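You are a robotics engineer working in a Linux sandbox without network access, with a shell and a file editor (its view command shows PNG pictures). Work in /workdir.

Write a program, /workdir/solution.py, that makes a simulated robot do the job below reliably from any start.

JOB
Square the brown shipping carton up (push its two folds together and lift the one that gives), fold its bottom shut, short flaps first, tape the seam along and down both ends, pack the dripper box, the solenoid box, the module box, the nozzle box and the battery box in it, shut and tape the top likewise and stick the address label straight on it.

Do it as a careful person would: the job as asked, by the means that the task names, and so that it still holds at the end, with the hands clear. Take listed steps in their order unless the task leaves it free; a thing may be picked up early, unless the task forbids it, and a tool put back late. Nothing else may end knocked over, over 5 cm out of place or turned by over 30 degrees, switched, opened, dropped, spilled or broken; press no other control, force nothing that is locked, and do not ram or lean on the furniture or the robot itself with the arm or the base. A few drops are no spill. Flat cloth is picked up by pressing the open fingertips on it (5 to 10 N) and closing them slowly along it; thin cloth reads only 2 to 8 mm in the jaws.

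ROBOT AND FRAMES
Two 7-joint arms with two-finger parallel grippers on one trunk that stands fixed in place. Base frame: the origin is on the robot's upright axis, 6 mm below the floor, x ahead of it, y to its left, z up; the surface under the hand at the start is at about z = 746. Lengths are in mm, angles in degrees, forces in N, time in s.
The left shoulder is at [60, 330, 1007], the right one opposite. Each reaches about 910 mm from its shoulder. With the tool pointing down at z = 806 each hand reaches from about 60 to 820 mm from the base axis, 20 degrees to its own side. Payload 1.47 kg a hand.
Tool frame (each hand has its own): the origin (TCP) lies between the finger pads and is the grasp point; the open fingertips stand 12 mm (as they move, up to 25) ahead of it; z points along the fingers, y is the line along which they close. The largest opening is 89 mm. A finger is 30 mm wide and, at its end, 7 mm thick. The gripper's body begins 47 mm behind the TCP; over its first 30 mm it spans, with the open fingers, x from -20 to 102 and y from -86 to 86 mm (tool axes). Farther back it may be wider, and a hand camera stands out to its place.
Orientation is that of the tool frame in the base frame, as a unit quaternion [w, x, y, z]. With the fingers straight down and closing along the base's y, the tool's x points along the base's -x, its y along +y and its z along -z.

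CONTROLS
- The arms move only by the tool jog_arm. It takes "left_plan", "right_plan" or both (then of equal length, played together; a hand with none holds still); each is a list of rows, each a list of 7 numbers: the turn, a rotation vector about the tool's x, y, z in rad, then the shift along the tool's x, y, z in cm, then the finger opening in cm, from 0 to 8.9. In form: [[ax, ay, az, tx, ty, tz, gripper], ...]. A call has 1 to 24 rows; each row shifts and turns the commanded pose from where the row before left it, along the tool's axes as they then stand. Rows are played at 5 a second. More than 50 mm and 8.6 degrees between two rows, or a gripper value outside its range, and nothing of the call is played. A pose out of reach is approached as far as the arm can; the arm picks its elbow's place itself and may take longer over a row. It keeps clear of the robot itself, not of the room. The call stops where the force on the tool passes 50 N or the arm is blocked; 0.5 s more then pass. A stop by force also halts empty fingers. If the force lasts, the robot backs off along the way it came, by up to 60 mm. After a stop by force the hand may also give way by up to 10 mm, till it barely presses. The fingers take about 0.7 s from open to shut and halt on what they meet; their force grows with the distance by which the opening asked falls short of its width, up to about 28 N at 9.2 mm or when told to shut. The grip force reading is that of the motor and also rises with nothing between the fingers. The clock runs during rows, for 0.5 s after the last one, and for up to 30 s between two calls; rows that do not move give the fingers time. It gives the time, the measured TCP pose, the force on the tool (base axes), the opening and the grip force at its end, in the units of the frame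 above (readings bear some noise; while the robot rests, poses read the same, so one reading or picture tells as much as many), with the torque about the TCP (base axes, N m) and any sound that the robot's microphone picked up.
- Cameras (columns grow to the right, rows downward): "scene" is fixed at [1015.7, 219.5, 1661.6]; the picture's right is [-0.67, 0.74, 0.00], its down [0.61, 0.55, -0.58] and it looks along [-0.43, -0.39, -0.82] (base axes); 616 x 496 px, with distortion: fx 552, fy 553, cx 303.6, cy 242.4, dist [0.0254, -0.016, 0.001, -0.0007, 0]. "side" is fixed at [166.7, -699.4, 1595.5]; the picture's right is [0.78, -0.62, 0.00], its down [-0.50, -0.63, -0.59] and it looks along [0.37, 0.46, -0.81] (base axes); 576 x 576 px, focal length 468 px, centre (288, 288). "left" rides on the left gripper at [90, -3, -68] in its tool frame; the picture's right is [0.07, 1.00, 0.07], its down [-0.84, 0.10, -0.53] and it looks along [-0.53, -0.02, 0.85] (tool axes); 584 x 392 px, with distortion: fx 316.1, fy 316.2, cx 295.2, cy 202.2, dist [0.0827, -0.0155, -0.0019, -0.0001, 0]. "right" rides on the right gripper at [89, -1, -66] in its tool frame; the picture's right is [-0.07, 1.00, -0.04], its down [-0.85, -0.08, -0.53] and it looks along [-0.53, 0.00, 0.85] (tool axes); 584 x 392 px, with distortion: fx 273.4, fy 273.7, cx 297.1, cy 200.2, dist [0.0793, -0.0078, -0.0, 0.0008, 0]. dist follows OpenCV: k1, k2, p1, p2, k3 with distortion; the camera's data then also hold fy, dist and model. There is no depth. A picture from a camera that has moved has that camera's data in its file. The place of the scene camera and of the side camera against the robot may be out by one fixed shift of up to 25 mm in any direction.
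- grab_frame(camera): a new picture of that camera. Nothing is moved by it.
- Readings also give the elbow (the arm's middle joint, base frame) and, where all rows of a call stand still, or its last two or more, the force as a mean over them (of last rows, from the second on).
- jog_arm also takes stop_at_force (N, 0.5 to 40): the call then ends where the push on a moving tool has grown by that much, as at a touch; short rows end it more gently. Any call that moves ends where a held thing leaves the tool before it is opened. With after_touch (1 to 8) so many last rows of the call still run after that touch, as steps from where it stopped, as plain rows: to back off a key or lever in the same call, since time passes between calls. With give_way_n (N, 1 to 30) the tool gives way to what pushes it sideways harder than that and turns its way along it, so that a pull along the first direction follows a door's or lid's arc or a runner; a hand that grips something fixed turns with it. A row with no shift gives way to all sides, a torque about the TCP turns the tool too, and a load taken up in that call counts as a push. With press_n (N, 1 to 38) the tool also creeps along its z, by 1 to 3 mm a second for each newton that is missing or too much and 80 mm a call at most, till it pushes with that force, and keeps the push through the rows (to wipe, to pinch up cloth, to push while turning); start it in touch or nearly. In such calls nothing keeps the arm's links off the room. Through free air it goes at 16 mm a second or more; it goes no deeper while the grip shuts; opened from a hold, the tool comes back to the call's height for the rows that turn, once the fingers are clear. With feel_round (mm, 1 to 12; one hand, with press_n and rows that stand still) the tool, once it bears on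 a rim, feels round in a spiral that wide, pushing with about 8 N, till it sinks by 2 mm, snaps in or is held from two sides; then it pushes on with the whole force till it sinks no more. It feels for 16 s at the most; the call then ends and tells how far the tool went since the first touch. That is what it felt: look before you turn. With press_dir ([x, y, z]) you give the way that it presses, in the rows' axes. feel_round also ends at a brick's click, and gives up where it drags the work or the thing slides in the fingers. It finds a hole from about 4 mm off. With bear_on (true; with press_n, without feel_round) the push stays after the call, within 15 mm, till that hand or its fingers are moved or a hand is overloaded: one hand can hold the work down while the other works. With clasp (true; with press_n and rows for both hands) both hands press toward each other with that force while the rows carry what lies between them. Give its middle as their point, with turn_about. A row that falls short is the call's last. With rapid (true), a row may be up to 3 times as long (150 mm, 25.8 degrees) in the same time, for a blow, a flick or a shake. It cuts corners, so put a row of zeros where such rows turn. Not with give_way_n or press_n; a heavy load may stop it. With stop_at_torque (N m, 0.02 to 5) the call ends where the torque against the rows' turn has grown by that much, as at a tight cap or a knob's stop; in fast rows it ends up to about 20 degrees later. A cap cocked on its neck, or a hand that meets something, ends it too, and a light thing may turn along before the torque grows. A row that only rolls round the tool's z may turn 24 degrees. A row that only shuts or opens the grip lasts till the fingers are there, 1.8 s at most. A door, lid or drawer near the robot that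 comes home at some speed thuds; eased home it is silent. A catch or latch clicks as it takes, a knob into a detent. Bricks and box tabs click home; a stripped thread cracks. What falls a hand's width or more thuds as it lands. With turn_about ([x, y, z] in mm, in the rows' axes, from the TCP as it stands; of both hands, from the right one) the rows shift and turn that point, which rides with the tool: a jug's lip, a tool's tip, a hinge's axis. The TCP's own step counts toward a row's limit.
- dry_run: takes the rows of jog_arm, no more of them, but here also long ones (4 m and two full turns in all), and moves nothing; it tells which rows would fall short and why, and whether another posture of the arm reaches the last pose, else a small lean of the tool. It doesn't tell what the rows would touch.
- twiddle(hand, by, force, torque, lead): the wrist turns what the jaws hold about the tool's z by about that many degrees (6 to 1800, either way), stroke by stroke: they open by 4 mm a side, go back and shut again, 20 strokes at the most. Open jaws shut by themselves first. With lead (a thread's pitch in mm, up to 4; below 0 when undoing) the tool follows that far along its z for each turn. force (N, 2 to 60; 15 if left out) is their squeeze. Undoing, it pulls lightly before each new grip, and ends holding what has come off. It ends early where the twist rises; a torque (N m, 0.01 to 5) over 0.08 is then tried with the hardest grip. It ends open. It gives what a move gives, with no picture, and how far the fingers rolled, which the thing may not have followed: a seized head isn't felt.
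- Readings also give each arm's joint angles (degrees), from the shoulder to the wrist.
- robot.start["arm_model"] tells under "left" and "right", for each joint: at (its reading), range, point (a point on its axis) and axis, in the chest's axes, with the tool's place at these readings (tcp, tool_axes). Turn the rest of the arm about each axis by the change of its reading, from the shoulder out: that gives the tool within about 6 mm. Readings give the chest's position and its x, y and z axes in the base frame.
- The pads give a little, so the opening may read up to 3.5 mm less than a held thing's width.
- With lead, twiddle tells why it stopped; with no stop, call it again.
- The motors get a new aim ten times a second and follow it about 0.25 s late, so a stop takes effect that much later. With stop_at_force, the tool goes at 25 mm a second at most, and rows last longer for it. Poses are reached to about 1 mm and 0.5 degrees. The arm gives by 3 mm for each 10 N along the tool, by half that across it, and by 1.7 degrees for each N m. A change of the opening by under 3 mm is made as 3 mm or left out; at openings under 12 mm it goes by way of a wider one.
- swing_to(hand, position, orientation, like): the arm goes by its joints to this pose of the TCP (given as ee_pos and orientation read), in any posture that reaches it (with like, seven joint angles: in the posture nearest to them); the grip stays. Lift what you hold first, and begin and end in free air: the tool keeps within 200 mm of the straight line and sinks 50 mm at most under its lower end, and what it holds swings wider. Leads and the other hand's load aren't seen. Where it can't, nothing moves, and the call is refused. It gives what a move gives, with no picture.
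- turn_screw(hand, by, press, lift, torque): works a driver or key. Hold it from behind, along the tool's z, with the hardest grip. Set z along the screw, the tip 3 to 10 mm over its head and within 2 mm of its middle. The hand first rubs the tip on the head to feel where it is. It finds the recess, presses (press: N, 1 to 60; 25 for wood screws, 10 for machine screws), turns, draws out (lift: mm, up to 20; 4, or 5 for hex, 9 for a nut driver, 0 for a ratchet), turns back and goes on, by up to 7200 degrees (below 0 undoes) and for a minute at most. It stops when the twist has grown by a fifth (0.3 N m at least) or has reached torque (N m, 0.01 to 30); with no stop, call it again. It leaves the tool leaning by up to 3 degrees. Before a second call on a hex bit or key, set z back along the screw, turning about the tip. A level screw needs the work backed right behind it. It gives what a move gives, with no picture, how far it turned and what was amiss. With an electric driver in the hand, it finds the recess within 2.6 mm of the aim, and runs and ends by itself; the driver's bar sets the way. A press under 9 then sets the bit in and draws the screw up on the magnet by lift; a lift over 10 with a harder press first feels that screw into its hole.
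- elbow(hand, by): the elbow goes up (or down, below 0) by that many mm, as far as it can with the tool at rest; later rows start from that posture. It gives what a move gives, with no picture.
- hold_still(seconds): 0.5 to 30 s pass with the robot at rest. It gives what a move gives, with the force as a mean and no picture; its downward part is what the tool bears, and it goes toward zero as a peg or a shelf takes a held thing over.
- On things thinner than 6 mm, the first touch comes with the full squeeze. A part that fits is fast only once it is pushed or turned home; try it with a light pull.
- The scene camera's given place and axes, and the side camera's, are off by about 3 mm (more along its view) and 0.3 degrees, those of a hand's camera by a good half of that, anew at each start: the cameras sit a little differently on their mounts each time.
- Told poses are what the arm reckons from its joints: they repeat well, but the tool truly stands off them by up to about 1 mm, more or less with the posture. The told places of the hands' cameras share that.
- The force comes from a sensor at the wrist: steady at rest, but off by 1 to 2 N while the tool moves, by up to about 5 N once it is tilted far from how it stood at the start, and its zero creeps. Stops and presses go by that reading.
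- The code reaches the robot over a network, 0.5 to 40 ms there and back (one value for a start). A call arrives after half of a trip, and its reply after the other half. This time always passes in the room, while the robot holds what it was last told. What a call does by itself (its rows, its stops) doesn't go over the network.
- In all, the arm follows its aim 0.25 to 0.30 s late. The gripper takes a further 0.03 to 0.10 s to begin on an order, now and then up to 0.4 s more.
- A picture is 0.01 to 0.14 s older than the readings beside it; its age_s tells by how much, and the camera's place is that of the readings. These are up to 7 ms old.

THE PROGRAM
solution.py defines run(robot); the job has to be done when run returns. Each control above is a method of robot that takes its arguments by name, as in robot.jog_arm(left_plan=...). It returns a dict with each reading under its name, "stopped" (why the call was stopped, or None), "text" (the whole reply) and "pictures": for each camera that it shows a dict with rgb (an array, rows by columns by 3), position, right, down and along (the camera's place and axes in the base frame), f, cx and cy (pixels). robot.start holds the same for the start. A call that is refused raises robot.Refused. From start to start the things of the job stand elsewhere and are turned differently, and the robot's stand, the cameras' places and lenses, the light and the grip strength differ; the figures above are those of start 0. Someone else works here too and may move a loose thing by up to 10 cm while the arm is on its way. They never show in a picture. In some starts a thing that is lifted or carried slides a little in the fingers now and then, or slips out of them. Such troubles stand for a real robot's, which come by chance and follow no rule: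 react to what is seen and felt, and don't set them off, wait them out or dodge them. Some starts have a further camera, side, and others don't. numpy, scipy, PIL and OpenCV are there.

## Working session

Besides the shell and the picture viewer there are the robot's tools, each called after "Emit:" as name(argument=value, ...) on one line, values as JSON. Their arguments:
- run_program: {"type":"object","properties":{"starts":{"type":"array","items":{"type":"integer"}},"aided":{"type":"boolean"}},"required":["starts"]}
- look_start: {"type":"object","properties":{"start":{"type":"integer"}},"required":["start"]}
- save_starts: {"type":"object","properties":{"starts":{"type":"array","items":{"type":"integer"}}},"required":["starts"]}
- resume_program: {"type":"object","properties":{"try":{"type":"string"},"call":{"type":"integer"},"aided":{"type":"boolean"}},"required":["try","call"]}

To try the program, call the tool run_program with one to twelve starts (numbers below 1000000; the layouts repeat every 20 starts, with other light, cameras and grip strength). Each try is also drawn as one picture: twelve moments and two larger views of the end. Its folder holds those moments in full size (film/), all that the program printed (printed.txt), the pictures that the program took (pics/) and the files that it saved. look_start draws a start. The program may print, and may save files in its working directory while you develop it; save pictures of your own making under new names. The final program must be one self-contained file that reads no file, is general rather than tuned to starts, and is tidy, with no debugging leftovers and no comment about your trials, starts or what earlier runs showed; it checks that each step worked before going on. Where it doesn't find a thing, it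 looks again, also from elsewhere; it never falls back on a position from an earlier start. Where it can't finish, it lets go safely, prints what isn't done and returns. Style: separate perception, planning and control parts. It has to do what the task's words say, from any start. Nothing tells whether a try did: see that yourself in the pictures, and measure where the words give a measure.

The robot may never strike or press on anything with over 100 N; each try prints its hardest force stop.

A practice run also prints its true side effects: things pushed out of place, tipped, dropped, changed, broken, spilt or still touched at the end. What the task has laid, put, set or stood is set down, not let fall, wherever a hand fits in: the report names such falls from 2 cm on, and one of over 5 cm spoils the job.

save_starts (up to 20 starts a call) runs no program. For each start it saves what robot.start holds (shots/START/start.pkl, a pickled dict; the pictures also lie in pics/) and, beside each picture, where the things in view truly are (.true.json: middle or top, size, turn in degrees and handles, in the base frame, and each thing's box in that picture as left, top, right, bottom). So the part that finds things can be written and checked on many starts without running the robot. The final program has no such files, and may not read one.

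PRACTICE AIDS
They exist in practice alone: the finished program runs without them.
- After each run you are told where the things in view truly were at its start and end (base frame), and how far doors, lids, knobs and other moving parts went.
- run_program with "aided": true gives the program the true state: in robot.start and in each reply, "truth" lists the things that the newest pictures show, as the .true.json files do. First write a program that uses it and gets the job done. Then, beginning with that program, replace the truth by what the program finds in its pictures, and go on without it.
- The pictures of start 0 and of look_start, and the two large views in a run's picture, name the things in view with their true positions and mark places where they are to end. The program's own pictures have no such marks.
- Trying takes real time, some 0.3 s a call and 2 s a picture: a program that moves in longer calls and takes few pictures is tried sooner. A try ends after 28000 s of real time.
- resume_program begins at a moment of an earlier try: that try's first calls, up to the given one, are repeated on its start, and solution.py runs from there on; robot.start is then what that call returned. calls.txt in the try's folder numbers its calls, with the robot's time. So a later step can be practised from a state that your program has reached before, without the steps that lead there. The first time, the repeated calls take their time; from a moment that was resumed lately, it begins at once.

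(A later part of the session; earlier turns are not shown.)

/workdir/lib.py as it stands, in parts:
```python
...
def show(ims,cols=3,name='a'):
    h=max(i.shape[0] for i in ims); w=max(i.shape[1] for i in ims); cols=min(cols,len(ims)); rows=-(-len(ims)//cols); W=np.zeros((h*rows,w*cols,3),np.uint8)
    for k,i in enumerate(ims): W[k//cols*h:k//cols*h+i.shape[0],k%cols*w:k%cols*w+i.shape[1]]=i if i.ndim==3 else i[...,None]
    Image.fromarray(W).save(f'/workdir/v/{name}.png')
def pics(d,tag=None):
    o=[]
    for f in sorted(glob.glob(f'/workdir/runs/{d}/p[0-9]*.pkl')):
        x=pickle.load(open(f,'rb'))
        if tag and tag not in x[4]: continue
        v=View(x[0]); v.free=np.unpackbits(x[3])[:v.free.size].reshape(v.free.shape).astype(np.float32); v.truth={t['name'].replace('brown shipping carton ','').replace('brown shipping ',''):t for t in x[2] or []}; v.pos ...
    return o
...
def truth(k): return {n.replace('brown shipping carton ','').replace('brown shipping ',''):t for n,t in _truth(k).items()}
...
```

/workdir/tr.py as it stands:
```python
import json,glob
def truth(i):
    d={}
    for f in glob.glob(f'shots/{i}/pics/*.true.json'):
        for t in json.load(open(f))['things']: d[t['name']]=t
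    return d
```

```bash
cd /workdir && sed -n 192,231p parts/10_geometry.py; sed -n 1,175p parts/22_things.py
```

```text
# The tape gun's frame, as it lies: x along the handle toward the roller, z down.
# In the fingers it may droop about GUN_PIVOT, till the hand leans by GUN_REST against it.
GUN_HALF, GUN_GRIP, GUN_ROLL, GUN_ROLLER = vec(154, 63, 29), vec(-58, 16.5, 0), vec(38, -9, 0), vec(143, 52, 0)
GUN_PIVOT, GUN_REST = vec(-40, 16.5, 18), 46

# The label's x runs from its free end toward the back of the feeder.
LABEL_HALF, FEEDER_HALF, LABEL_BEND = vec(57, 45.5, 0.2), vec(59, 60, 37.5), 38.0

BOX_SIZES = {"dripper": vec(80, 50, 40), "solenoid": vec(75, 44, 44), "module": vec(70, 45, 34),
             "nozzle": vec(65, 42, 30), "battery": vec(60, 54, 22)}


def placed(point, z, yaw, half):
    return Block(at_height(point, z), rot(Z, yaw), half)


def carton_at(point, z, yaw):
    return placed(point, z, yaw, vec(END, SIDE, LID))


def gun_blocks(gun):
    """The handle, the roll and the nose."""
    return [spanning(x, y, (-29, 29), gun.centre, gun.R)
            for x, y in (((-154, -16), (3, 30)), ((-17, 93), (-39, 45)), ((8, 68), (-64, 45)), ((93, 156), (0, 65)))]


def drooped(gun, along, across, droop):
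    R = gun.R @ rot(Y, -droop)
    return Block(gun.at(*(GUN_PIVOT + (along, across, 0))) - R @ GUN_PIVOT, R, GUN_HALF)


def label_blocks(label):
    """The label with a rim around it, and the space under it, which is not to be reached from above."""
    return [Block(label.at(0, 0, -FEEDER_HALF[2]), label.R, at_height(LABEL_HALF + 5, FEEDER_HALF[2]))]


def feeder_under(label):
    return Block(label.at(25.5, 0, -FEEDER_HALF[2]), label.R, FEEDER_HALF)


COLOURS = {"dripper": (-0.45, 0.42), "solenoid": (0.68, 0.12), "module": (-0.45, 0.02), "nozzle": (-0.28, -0.40),
           "battery": (0.14, 0.9), "tape": (0.42, 0.66), "grey": (0.0, 0.0)}


def wood_tone(view):
    warm = view.tones[(view.free > 0) & (view.tones[..., 1:].sum(-1) > 0.2)]
    return np.median(warm, 0) if len(warm) > 500 else vec(4.7, 0.16, 0.26)


def colour_masks(view):
    """For each of the known colours, and for wood or board, the pixels that are nearest to it."""
    if view.masks is None:
        wood = wood_tone(view)
        cast = np.clip(wood[1:] - (0.15, 0.24), -0.12, 0.12) / 2
        palette = {**{name: cast + colour for name, colour in COLOURS.items()}, "wood": wood[1:]}
        nearest = np.argmin([np.square(view.tones[..., 1:] - colour.astype(np.float32)).sum(-1) for colour in palette.values()], 0)
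        view.masks = {name: nearest == i for i, name in enumerate(palette)}
        view.masks["white"] = view.masks["grey"] & (view.tones[..., 0] > wood[0] + 0.15)
        view.masks["dark"] = view.masks["grey"] & (view.tones[..., 0] < wood[0] - 0.15)
    return view.masks


def blobs(view, mask, z, least_area):
    """The middles of a mask's patches on a level, with their areas there."""
    mask = cv2.morphologyEx((mask * view.free).astype(np.uint8), cv2.MORPH_OPEN, np.ones((3, 3)))
    _, _, stats, middles = cv2.connectedComponentsWithStats(mask)
    if len(middles) < 2:
        return []
    points = view.on_level(middles[1:], z)
    areas = stats[1:, cv2.CC_STAT_AREA] * (view.depth(points) / view.K[0, 0]) ** 2
    return [(area, point) for area, point in zip(areas, points)
            if area > least_area and 0 < view.depth(point) < 900 and point[0] > 150]


def seeds(views, masks, z, least_area, apart, most):
    """A few separate places where the masks have large patches."""
    found = []
    for _, point in sorted((blob for pair in zip(views, masks) for blob in blobs(*pair, z, least_area)), key=lambda b: -b[0]):
        if all(norm(point - other) > apart for other in found):
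            found.append(point)
    return found[:most]


class Outlines:
    """Tells how much weight of some pictures lies within the outlines of convex shapes."""

    def __init__(self, views, weights):
        self.views = views
        self.sums = [np.pad(np.cumsum(weight * view.free, 1, dtype=np.float32), ((1, 1), (0, 0)))
                     for view, weight in zip(views, weights)]

    def weight(self, points, about):
        """The weight within the outline of some points, per square mm at the distance of `about`."""
        total = 0.0
        for view, sums in zip(self.views, self.sums):
            if view.depth(about) > 60:
                hull = cv2.convexHull(view.project(points).astype(np.float32))[:, 0]
                sides = np.roll(hull, -1, 0) - hull
                pixels = hull + sides * np.linspace(1 / 64, 63 / 64, 32)[:, None, None] + (-0.5, 1)
                running = ndimage.map_coordinates(sums, pixels.T[::-1], order=1, mode="nearest").mean(1)
                total += running @ sides[:, 1] * (view.depth(about) / view.K[0, 0]) ** 2
        return total


def climb(score, starts, steps, keep=2):
    """The best score near the most promising starts, and the parameters that give it."""
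    results = []
    for start in sorted(starts, key=score)[-keep:]:
        simplex = np.vstack([np.zeros(len(steps)), np.eye(len(steps))])
        result = optimize.minimize(lambda x: -score(start + x * steps), simplex[0], method="Nelder-Mead",
                                   options={"initial_simplex": simplex, "xatol": 0.02, "fatol": np.inf, "maxfev": 250})
        results.append((-result.fun, start + result.x * steps))
    return max(results, key=score_of)


def share(views, name, points):
    """The largest part of some points that one of the views shows in a colour."""
    return max(np.mean(view.sees(points) * view.sample(points, colour_masks(view)[name].astype(np.float32))) for view in views)


def box_outlines(views, name):
    return Outlines(views, [1.15 * masks[name] - 0.85 * masks["wood"] + 0.3 * masks["white"] - 0.15 for masks in map(colour_masks, views)])


def find_box(views, name, level, elsewhere=()):
    """A box that lies on any of its faces, outside some blocks; None if it is not to be seen."""
    found = []
    for seed in seeds(views, [colour_masks(view)[name] for view in views], level + 25, 500, 50, 5):
        if any(block.distance(seed) < 0 for block in elsewhere):
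            continue
        seeing = [view for view in views if view.sees(seed[None])[0]] or views
        outlines = box_outlines(seeing, name)
        for order, odds in (((0, 1, 2), 1.0), ((0, 2, 1), 0.93), ((1, 2, 0), 0.93)):
            def box(x):
                half = BOX_SIZES[name][list(order)] * np.clip(x[3], 0.88, 1.12) / 2
                return placed(x, level + half[2], x[2], half)
            score, best = climb(lambda x: outlines.weight(box(x).corners(), seed),
                                [vec(*seed[:2], yaw, 1) for yaw in range(0, 180, 15)], vec(6, 6, 8, 0.05))
            if share(seeing, name, box(best).points(8)) > 0.3:
                found.append((odds * score / len(seeing), box(best)))
    return max(found, key=score_of, default=(0, None))[1]


def box_lies_at(view, name, box):
    """Whether a picture from between the fingers shows a box where it was seen before."""
    outlines, start = box_outlines([view], name), vec(*box.centre[:2], box.yaw)
    score, best = climb(lambda x: outlines.weight(placed(x, box.centre[2], x[2], box.half).corners(), box.centre), [start], vec(6, 6, 8))
    box_lies_at.r = score, (at_height(best, 0) - at_height(start, 0)) @ box.R, best[2] - start[2]
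    return score > 0 and norm((best - start)[:2]) < 10


def circle(radius):
    return radius * np.array([heading(angle) for angle in range(0, 361, 15)])


def red_parts(gun, handle_from=-150):
    """The face of the hub, and the handle."""
    parts = (GUN_ROLL + circle(38) - 26 * Z, spanning((handle_from, -24), (6.5, 26.5), (-14, 14)).corners())
    return [gun.centre + part @ gun.R.T for part in parts]


def red_cores(gun):
    return [part.mean(0) + (part - part.mean(0)) * 0.7 for part in red_parts(gun)]


def gun_offset(view, gun):
    """How far the gun between the fingers has shifted along and across its handle, and how much it droops."""
    view.uncover()
    outlines = Outlines([view], [2.0 * colour_masks(view)["solenoid"] - 1])
    score, best = climb(lambda x: sum(outlines.weight(part, gun.centre) for part in red_parts(drooped(gun, *x), -95)),
                        [vec(along, 0, droop) for along in range(-30, 31, 10) for droop in range(-8, 45, 4)], vec(3, 1, 2))
    return best if score > 1500 else np.full(3, np.inf)


def find_gun(views, level):
    def gun_of(x):
        R = rot(Z, x[2]) @ rot(X, 180)
        return Block(at_height(x, level + GUN_HALF[2]) - R @ GUN_ROLL, R, GUN_HALF)

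    outlines = Outlines(views, [2.0 * colour_masks(view)["solenoid"] - 1 for view in views])
    found = []
    for seed in seeds(views, [colour_masks(view)["solenoid"] for view in views], level + 56, 1500, 50, 4):
        score, best = climb(lambda x: sum(outlines.weight(part, seed) for part in red_parts(gun_of(x))),
                            [vec(*seed[:2], yaw) for yaw in range(0, 360, 6)], vec(5, 5, 3))
        if min(share(views, "solenoid", core) for core in red_cores(gun_of(best))) >= 0.5:
            found.append((score, gun_of(best)))
    return max(found, key=score_of, default=(0, None))[1]


def over_bench(view, bench):
    """The pixels that look onto the bench, or onto something that stands on it."""
    mask = np.zeros(view.free.shape, np.uint8)
    points = Block(bench.at(0, 0, bench.half[2]), bench.R, (bench.half - 12) * (1, 1, 0)).points(20)
    cv2.fillConvexPoly(mask, cv2.convexHull(view.project(points[view.depth(points) > 100]).astype(np.int32)), 1)
    return mask > 0


def white_outlines(views):
    masks = [colour_masks(view)["white"].astype(np.uint8) for view in views]
    return Outlines(views, [2.0 * cv2.morphologyEx(mask, cv2.MORPH_CLOSE, np.ones((5, 5))) - 1 for mask in masks])


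def label_lies_at(view, place):
    """Whether the label lies near a place and in line with it."""
    white, start = white_outlines([view]), vec(*place.centre[:2], place.yaw)
    score, best = climb(lambda x: white.weight(placed(x, place.centre[2], x[2], LABEL_HALF).corners(), place.centre),
                        [start], vec(6, 6, 5))
    return score > 2000 and (np.abs(best - start) < (20, 20, 7)).all()


def find_label(views, bench):
    """The white label on its dark feeder."""
    z = bench.at(0, 0, bench.half[2])[2] + 2 * FEEDER_HALF[2] + 0.4
    masks, zones = [colour_masks(view) for view in views], [over_bench(view, bench) for view in views]
    white = white_outlines(views)
```

```bash
cd /workdir && python3 - <<'EOF'
from lib import *
vs=[v for v in pics('062_start63') if v.file.endswith(('p0133_right.pkl',)) or 'take_gun' in v.tag and int(v.file.split('/p')[-1][:4])<127]
show([v.rgb for v in vs[-2:]],2); print([v.file[-15:] for v in vs], vs[-1].truth.get('red tape gun'))
EOF
```

```text
['p0123_right.pkl', 'p0133_right.pkl'] None
```

View /workdir/v/a.png

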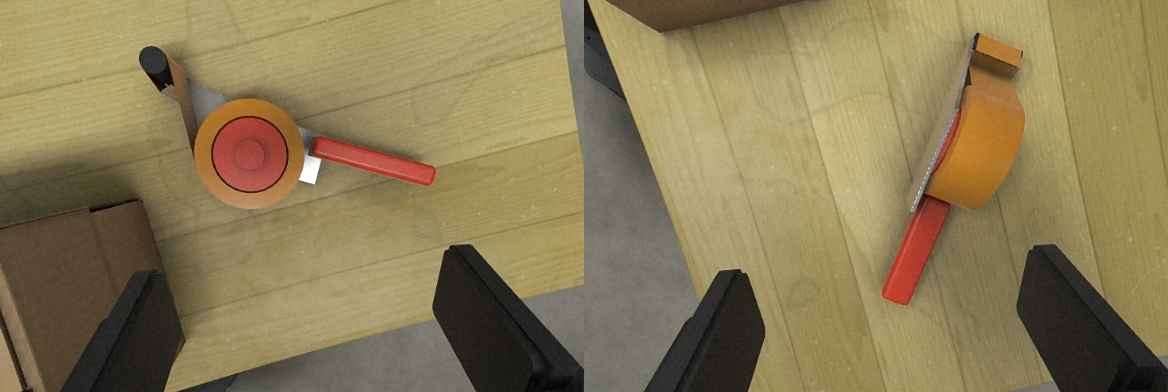

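```bash
cd /workdir && wc -l parts/*.py && cat b
```

```text
   231 parts/10_geometry.py
   101 parts/20_perception.py
   213 parts/22_things.py
   145 parts/24_carton.py
   233 parts/30_planning.py
   405 parts/40_moves.py
   213 parts/45_scene.py
   247 parts/50_control.py
   162 parts/55_lookout.py
   390 parts/60_job.py
    15 parts/70_run.py
  2355 total
#!/bin/bash
# [UNTIL=word] ./b "devfile ..." [try call]...   (several pairs: the one that matches robot.start is taken)
D=$1; shift; L=""; while [ $# -gt 1 ]; do L="$L('$1', $2), "; shift 2; done
( cat parts/*.py; echo "RESUMES = [$L]; RESUME = ('', 0); UNTIL = '$UNTIL'"; cat parts_dev/dev.py parts_dev/main.py; for f in $D; do cat parts_dev/$f.py; done ) > solution.py; python3 -m py_compile solution.py
```

```bash
cd /workdir && cat parts/60_job.py
```

```text
# ======================================================================================
# THE JOB
# ======================================================================================

class Job:
    """The steps of the job. Each looks first, acts, and checks what came of it."""

    def __init__(self, hands):
        self.hands, self.scene = hands, Scene(hands.planner)
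        self.lookout = Lookout(hands, self.scene)
        self.unloaded, self.gun_home = {}, None

    def steps(self):
        return [("survey the bench", self.lookout.survey), ("square the carton", self.square),
                ("stand the carton up", self.stand_up), ("fold the bottom shut", partial(self.fold, 120, 3)),
                ("tape the bottom", self.tape), ("turn the carton over", self.turn_over),
                *[(f"pack the {name} box", partial(self.pack, name)) for name in BOX_SIZES],
                ("fold the top shut", partial(self.fold, 104, 9)), ("tape the top", self.tape),
                ("stick the label on", self.stick_label)]

    def clear_hands(self, hands=(LEFT, RIGHT)):
        for hand in hands:
            self.hands.withdraw(hand, self.scene.level + 270)

    def insist(self, action, mend=None, hands=(LEFT, RIGHT), tries=3):
        """Do something; if it fails, take the hands clear, mend what has to be mended, and begin it anew."""
        for _ in range(tries - 1):
            try:
                return action()
            except Failed as trouble:
                print(f"trying again: {trouble}")
                self.clear_hands(hands)
                if mend:
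                    mend()
        return action()

    def set_down(self, hand, pose, touch=3, early=30):
        """Lower a held thing to a pose, or till it stands a little `early`, and let go of it."""
        hands = self.hands
        if not hands.move({hand: shifted(pose, -Z * 14)}, step=10, touch=touch) or hands.pose(hand).p[2] > pose.p[2] + early:
            raise Failed(f"the {hands.loads[hand].name} does not come to stand where it should")
        hands.unload(hand)
        hands.grip(hand, pose.g)

    def put_on_bench(self, hand, pose, touch=3):
        self.hands.reach(hand, [from_above(pose)], NEAR_THINGS)
        self.set_down(hand, pose, touch, 90)
        self.hands.move({hand: from_above(pose)[0]})

    def put_back(self, hand):
        name, source, grasp = self.hands.loads[hand]
        home = self.gun_home if name == "gun" else source
        self.put_on_bench(hand, source.relative_to(grasp).carrier(home.centre, home.R, max(grasp.g + 10, 56)), 7)

    def let_go(self):
        """Put back whatever is still held, and take the hands clear."""
        self.clear_hands()
        for hand in list(self.hands.loads):
            with contextlib.suppress(Failed):
                self.put_back(hand)

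    def press_along(self, paths, force, travel, step):
        """Bear down at the start of paths, given by hand, and keep that depth along them."""
        hands = self.hands
        for hand in paths:
            hands.bear(hand, -Z, force, self.unloaded[hand], travel)
        hands.move({hand: [shifted(pose, hands.aim[hand].p - path[0].p) for pose in path[1:]]
                    for hand, path in paths.items()}, step=step)

    def tare(self, *hands):
        self.unloaded.update({hand: self.hands.force(hand) for hand in hands})

    def check_clasp(self, carton):
        if min((self.hands.force(hand) - self.unloaded[hand]) @ carton.R[:, 0] * OUTWARD[hand] for hand in OTHER) < 3.5:
            raise Failed("the hands have no hold of the carton")

    # ---- erecting and turning the carton ----

    def put_aside(self, name):
        box = self.lookout.box(name)
        self.move_box(name, box, [(99, LEFT, (0, 0))], box.centre + Y * 330)

    def make_room_for(self, plan, wanted):
        """The choice that a plan makes. As long as its margin is scant, boxes are first moved out of the way."""
        rated = plan()
        for name in self.scene.boxes_in_the_way():
            if rated[0] < 10:
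                with contextlib.suppress(Failed):
                    self.insist(partial(self.put_aside, name), self.let_go)
                self.let_go()
                rated = plan()
        return chosen([rated], wanted)

    def drag(self, flat):
        (reach, slide, leave), goal = self.make_room_for(partial(self.scene.dragging, flat), "room to square the carton")
        self.hands.approach_both(whole([reach, slide, leave]), NEAR_THINGS)
        self.hands.play(reach)
        self.tare(LEFT, RIGHT)
        self.press_along(slide.paths, 8, 20, slide.step)
        self.hands.play(leave)
        self.scene.obstacles["carton"] = goal
        self.hands.park(LEFT)

    def open_up(self):
        hands, scene = self.hands, self.scene
        for drags_left in (3, 2, 1, 0):
            flat = self.lookout.flat_carton()
            margin, plan = scene.squaring(flat)
            if margin > 2 * drags_left:
                break
            if not drags_left:
                raise Failed("the carton does not come to lie where it can be squared")
            self.drag(flat)
        stages, tube = plan
        hands.approach_both(whole(stages), NEAR_THINGS)
        if hands.play(*stages[:2]):
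            raise Failed("a finger has met something beside the fold")
        self.tare(LEFT, RIGHT)
        hands.play(stages[2])
        self.check_clasp(flat)
        hands.play(*stages[3:-1])
        hands.wait(14)
        hands.play(stages[-1])
        scene.note_carton(tube)
        if abs(self.lookout.carton(LEFT, "tube")[1]) > 14:
            raise Failed("the carton does not stay square")

    def square(self):
        self.insist(self.open_up)

    def tip(self, goal, turn):
        hands, start = self.hands, self.scene.carton
        stages = chosen([self.scene.tipping(start, goal, turn)], "room to clasp the carton")
        reach, squeeze, carry, land, release, leave = stages
        hands.approach_both(whole(stages), NEAR_THINGS)
        if hands.play(reach):
            raise Failed("a hand has met something beside the carton")
        self.tare(LEFT, RIGHT)
        hands.play(squeeze)
        self.check_clasp(start)
        hands.play(carry, land)
        hands.move({hand: shifted(hands.aim[hand], goal.R[:, 0] * OUTWARD[hand] * 6) for hand in OTHER}, step=3)
        hands.play(release, leave)
        self.scene.note_carton(goal)

    def tip_from(self, state, goal, turn, check=None):
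        """Tip the carton; if it gets away or falls back as it was, find it again."""
        scene, height = self.scene, self.scene.carton.centre[2]

        def action():
            self.tip(goal, turn)
            if check:
                check()

        def mend():
            scene.note_carton(carton_at(scene.carton.centre, height, scene.carton.yaw), state == "taped")
            self.lookout.carton(LEFT, state)

        self.insist(action, mend)

    def stand_up(self):
        place = self.make_room_for(self.scene.standing_place, "place to work on the carton")
        self.tip_from("tube", place, 90, partial(self.lookout.carton, RIGHT, "open"))

    def look_in(self):
        self.hands.park(RIGHT)
        self.lookout.carton(LEFT, "open")

    def turn_over(self):
        lying, upright, turn = self.make_room_for(self.scene.turning, "room to turn the carton over")
        self.tip_from("taped", lying, turn)
        self.tip_from("mouth away" if turn < 0 else "mouth near", upright, turn, self.look_in)

    # ---- shutting and taping ----

    def lead_flaps(self, paths, upright=True):
        """From above, lead flaps along paths, given by hand; bear down on the edges of those that stand upright."""
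        hands = self.hands
        self.tare(*paths)
        hands.move({hand: path[1] for hand, path in paths.items()}, step=8)
        if upright:
            self.press_along({hand: path[1:6] for hand, path in paths.items()}, 12, 7, 9)
        hands.move({hand: path[6 if upright else 2:] for hand, path in paths.items()}, step=9)

    def fold_short(self, crease_angle, crease_time):
        hands, flaps = self.hands, Flaps(self.scene.carton)
        paths = {hand: flaps.short(hand, crease_angle) for hand in OTHER}
        hands.approach_both(paths, NEAR_CARTON)
        self.lead_flaps(paths)
        hands.wait(crease_time)
        hands.move({hand: flaps.off_short(hand, crease_angle) for hand in OTHER})

    def fold_long(self, upright=True):
        """Fold the long flaps over the short ones. The left hand is left holding them."""
        hands, flaps, touched = self.hands, Flaps(self.scene.carton), (*NEAR_CARTON, LEFT, RIGHT)
        hands.approach(LEFT, [flaps.left_path()], touched, self.scene.taping(flaps.carton)[1])
        over, high, low, down = (flaps.across_short(above) for above in (135, 60, 15, -7))
        hands.approach(RIGHT, [[over, down, over] + flaps.near()], touched, hands.bulk(LEFT, flaps.far()))
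        if upright:
            hands.move({RIGHT: shifted(down, Z * 65)})
            hands.move({RIGHT: down}, step=10)
        self.lead_flaps({LEFT: flaps.far()[:-3]}, upright)
        if upright:
            hands.move({RIGHT: [low, high, over]}, step=25)
        hands.move({LEFT: flaps.far()[-3:]}, step=9)
        hands.bear(LEFT, -Z, 12, self.unloaded[LEFT], 20)

        hands.move({RIGHT: flaps.near()[0]})
        self.lead_flaps({RIGHT: flaps.near()}, upright)
        hands.bear(RIGHT, -Z, 10, self.unloaded[RIGHT], 14)
        hands.move({LEFT: flaps.to_seam()}, step=15)
        hands.bear(LEFT, -Z, 13, self.unloaded[LEFT], 22)
        hands.shift(RIGHT, Z * 70 + flaps.u * 40)
        self.scene.note_carton(flaps.carton, shut=True)
        self.lookout.carton(RIGHT, "shut")

    def fold(self, crease_angle, crease_time):
        self.insist(partial(self.fold_short, crease_angle, crease_time), partial(self.lookout.carton, RIGHT, "open"))
        self.fold_long()

    def take_gun(self):
        hands = self.hands
        gun = self.lookout.gun()
        grasps = gun_grasps(gun)
        grasp = grasps[hands.approach(RIGHT, [from_above(pose) for pose in grasps], ("gun", "bench"))]
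        if hands.move({RIGHT: grasp}, step=10, touch=8):
            raise Failed("the fingers have come down on the tape gun")
        if norm(gun_offset(hands.look(RIGHT), gun)) > 14:
            raise Failed("the tape gun has been moved")
        if not 12 < hands.grip(RIGHT, 0) < 32:
            hands.grip(RIGHT, grasp.g)
            raise Failed("the fingers have missed the tape gun")
        hands.load(RIGHT, "gun", gun_balls(gun_as_held()))
        self.gun_home = self.gun_home or gun
        hands.shift(RIGHT, Z * 12, step=3)
        hands.shift(RIGHT, Z * 100, step=25)

    def present_gun(self):
        """Bring the gun to the start of its run, and return that run for the gun as it sits in the fingers."""
        hands, carton, held = self.hands, self.scene.carton, gun_as_held()
        if RIGHT not in hands.loads:
            self.take_gun()
        hands.approach(RIGHT, [TapeRun(carton, held).path()], (*NEAR_CARTON, LEFT), hands.bulk(LEFT, [Flaps(carton).on_corner(0)]))
        _, gun, grasp = hands.loads[RIGHT]
        held, play = gun.relative_to(grasp), GUN_REST - math.degrees(math.acos(-grasp.R[2, 2]))
        along, _, droop = gun_offset(hands.look(RIGHT), held.carried_by(hands.pose(RIGHT)))
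        if abs(along) > 14 or droop > play + 5:
            self.put_back(RIGHT)
            raise Failed("the tape gun has slid in the fingers")
        return TapeRun(carton, drooped(held, along, 0, play if droop > 0.3 * play else 1))

    def return_gun(self):
        if RIGHT in self.hands.loads:
            self.put_back(RIGHT)
        gun = self.lookout.gun()
        if self.gun_home and (norm(gun.centre - self.gun_home.centre) > 30 or angle_between(gun.R, self.gun_home.R) > 18):
            self.take_gun()
            raise Failed("the tape gun is not back in its place")
        self.gun_home = None

    def lay_tape(self):
        hands, flaps = self.hands, Flaps(self.scene.carton)
        way = self.insist(self.present_gun, hands=[RIGHT], tries=4)
        hands.bear(LEFT, -Z, 20, self.unloaded[LEFT], 16)

        hands.move({RIGHT: way.lead_in()}, step=25)
        self.tare(RIGHT)
        hands.bear(RIGHT, way.ahead, 6.5, self.unloaded[RIGHT], 32)
        hands.move({RIGHT: way.climb(way.place(hands.aim[RIGHT])[0])}, step=6)
        hands.bear(RIGHT, -Z, 7, self.unloaded[RIGHT], 10)
        top = way.place(hands.aim[RIGHT])[1]
        hands.move({RIGHT: way.first_half(top)}, step=8)

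        hands.move({LEFT: flaps.to_corner()}, step=18)
        hands.bear(LEFT, -Z, 20, self.unloaded[LEFT], 26)
        hands.move({RIGHT: way.second_half(top)}, step=7)
        hands.bear(RIGHT, -way.ahead, 6.5, hands.force(RIGHT), 32)
        hands.move({RIGHT: way.descent(way.place(hands.aim[RIGHT])[0])}, step=6)
        hands.move({RIGHT: way.cut()}, step=20)
        hands.move({LEFT: flaps.on_corner(90)})

        self.insist(self.return_gun)
        if not self.lookout.tape_holds():
            raise Failed("the tape does not lie along the seam and down both ends")

    def hold_shut_again(self):
        self.insist(self.return_gun)
        self.fold_long(upright=False)

    def tape(self):
        self.insist(self.lay_tape, self.hold_shut_again)

    # ---- packing ----

    def lift_box(self, name, hand, grasp):
        hands, box = self.hands, self.scene.obstacles[name]
        hands.reach(hand, [from_above(grasp)], NEAR_THINGS)
        hands.move({hand: shifted(grasp, Z * 50)})
        if hands.move({hand: grasp}, step=10, touch=6):
            raise Failed(f"the fingers have come down on something at the {name} box")
        if not box_lies_at(hands.look(hand), name, box):
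            raise Failed(f"the {name} box has been moved")
        held = box.relative_to(grasp)
        if not hands.grip_gently(hand, 2 * np.abs(held.R[1]) @ held.half):
            hands.grip(hand, grasp.g)
            raise Failed(f"the fingers have missed the {name} box")
        hands.load(hand, name, np.array([[*held.at(side * held.half[0] / 2, 0, 0), 34] for side in (-1, 1)]))
        hands.shift(hand, Z * 10, step=5)
        hands.shift(hand, Z * 100, step=30)

    def move_box(self, name, box, holds, near):
        hand, grasp, pose = self.scene.relay(name, box, holds, near)
        self.lift_box(name, hand, grasp)
        self.put_on_bench(hand, pose)

    def take_box(self, name):
        """Lift a box with a grip that suits packing; one that lies awkwardly is first moved to a better place."""
        scene = self.scene
        box = self.lookout.box(name)
        holds = scene.packing_holds(box)
        if first_good(scene.packing_grips(name, box, holds), 10)[0] < 3:
            self.move_box(name, box, holds, scene.carton.at(-250, -40, 0))
            box = self.lookout.box(name)
        self.lift_box(name, *chosen(scene.packing_grips(name, box, holds), f"way to take the {name} box", 10))

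    def bring_in(self, name):
        """Set a box into the carton, unless it has slipped into it."""
        hands, scene = self.hands, self.scene
        if hands.loads:
            self.lookout.packed(next(iter(hands.loads)), scene.packed)
        elif not scene.in_carton(scene.obstacles[name]):
            self.take_box(name)
        for hand, (_, box, grasp) in list(hands.loads.items()):
            overhead, pose = chosen([scene.setting(hand, box.relative_to(grasp))], f"room for the {name} box in the carton")
            hands.reach(hand, [[overhead, pose]], NEAR_CARTON)
            self.set_down(hand, pose)
            hands.shift(hand, Z * 42, step=10)
            hands.move({hand: overhead})

    def pack(self, name):
        hands, scene = self.hands, self.scene
        self.insist(partial(self.bring_in, name), tries=5)
        del scene.obstacles[name]
        nearest = min(OTHER, key=lambda hand: norm(hands.pose(hand).p - scene.carton.centre))
        self.insist(partial(self.lookout.packed, nearest, [name]))

    # ---- labelling ----

    def take_label(self):
        hands, label = self.hands, self.lookout.label()
        back = -label.R[:, 0]
        paths = ranked(self.scene.label_paths(self.scene.carton))
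        _, before, grasp = paths[hands.reach(LEFT, paths, NEAR_LABEL)]
        hands.move({LEFT: before})
        if hands.move({LEFT: grasp}, step=10, touch=6):
            hands.move({LEFT: before})
            raise Failed("the fingers have met the label feeder")
        hands.grip(LEFT, 0)
        hands.load(LEFT, "label", np.array([(x, 0, z, 32) for x in (-25, 25) for z in (45, 95)]))
        hands.shift(LEFT, (back + Z) * 30, step=4)
        hands.shift(LEFT, back * 20 + Z * 90, step=15)
        if share([hands.look(LEFT)], "white", Block(label.at(10, 0, 0), label.R, vec(30, 40, 0)).points(8)) > 0.4:
            hands.unload(LEFT)
            raise Failed("the label has stayed on the feeder")

    def press_label(self, way, along, across=0):
        self.hands.move({RIGHT: [shifted(self.hands.aim[RIGHT], Z * 12), way.pressing(along, across, 12), way.pressing(along, across)]}, step=15)
        self.hands.bear(RIGHT, -Z, 9, self.unloaded[RIGHT], 12)

    def stick_label(self):
        hands, scene = self.hands, self.scene
        self.insist(self.take_label, hands=[LEFT])
        flip = np.sign(hands.loads[LEFT].grasp.R[2, 1])
        ways = [Labelling(scene.carton, side, flip) for side in (-1, 1)]
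        way = ways[hands.reach(LEFT, [way.path() for way in ways], NEAR_CARTON)]
        hands.approach(RIGHT, [[way.pressing(120, 0, 70), way.pressing(38), way.pressing(-38)]],
                       (*NEAR_CARTON, LEFT), hands.bulk(LEFT, way.laying()))
        self.tare(RIGHT)
        hands.move({LEFT: way.laying()}, step=8)
        self.press_label(way, 38)
        self.press_label(way, 10)
        hands.unload(LEFT)
        hands.move({LEFT: way.leaving()}, step=8)
        for along, across in ((-38, 0), (-38, 30), (0, 30), (38, 30), (38, -30), (0, -30), (-38, -30)):
            self.press_label(way, along, across)
        hands.shift(RIGHT, Z * 90)
        if not label_lies_at(self.lookout.picture(RIGHT, way.place.centre, 280), way.place):
            raise Failed("the label does not lie straight on the carton")
```

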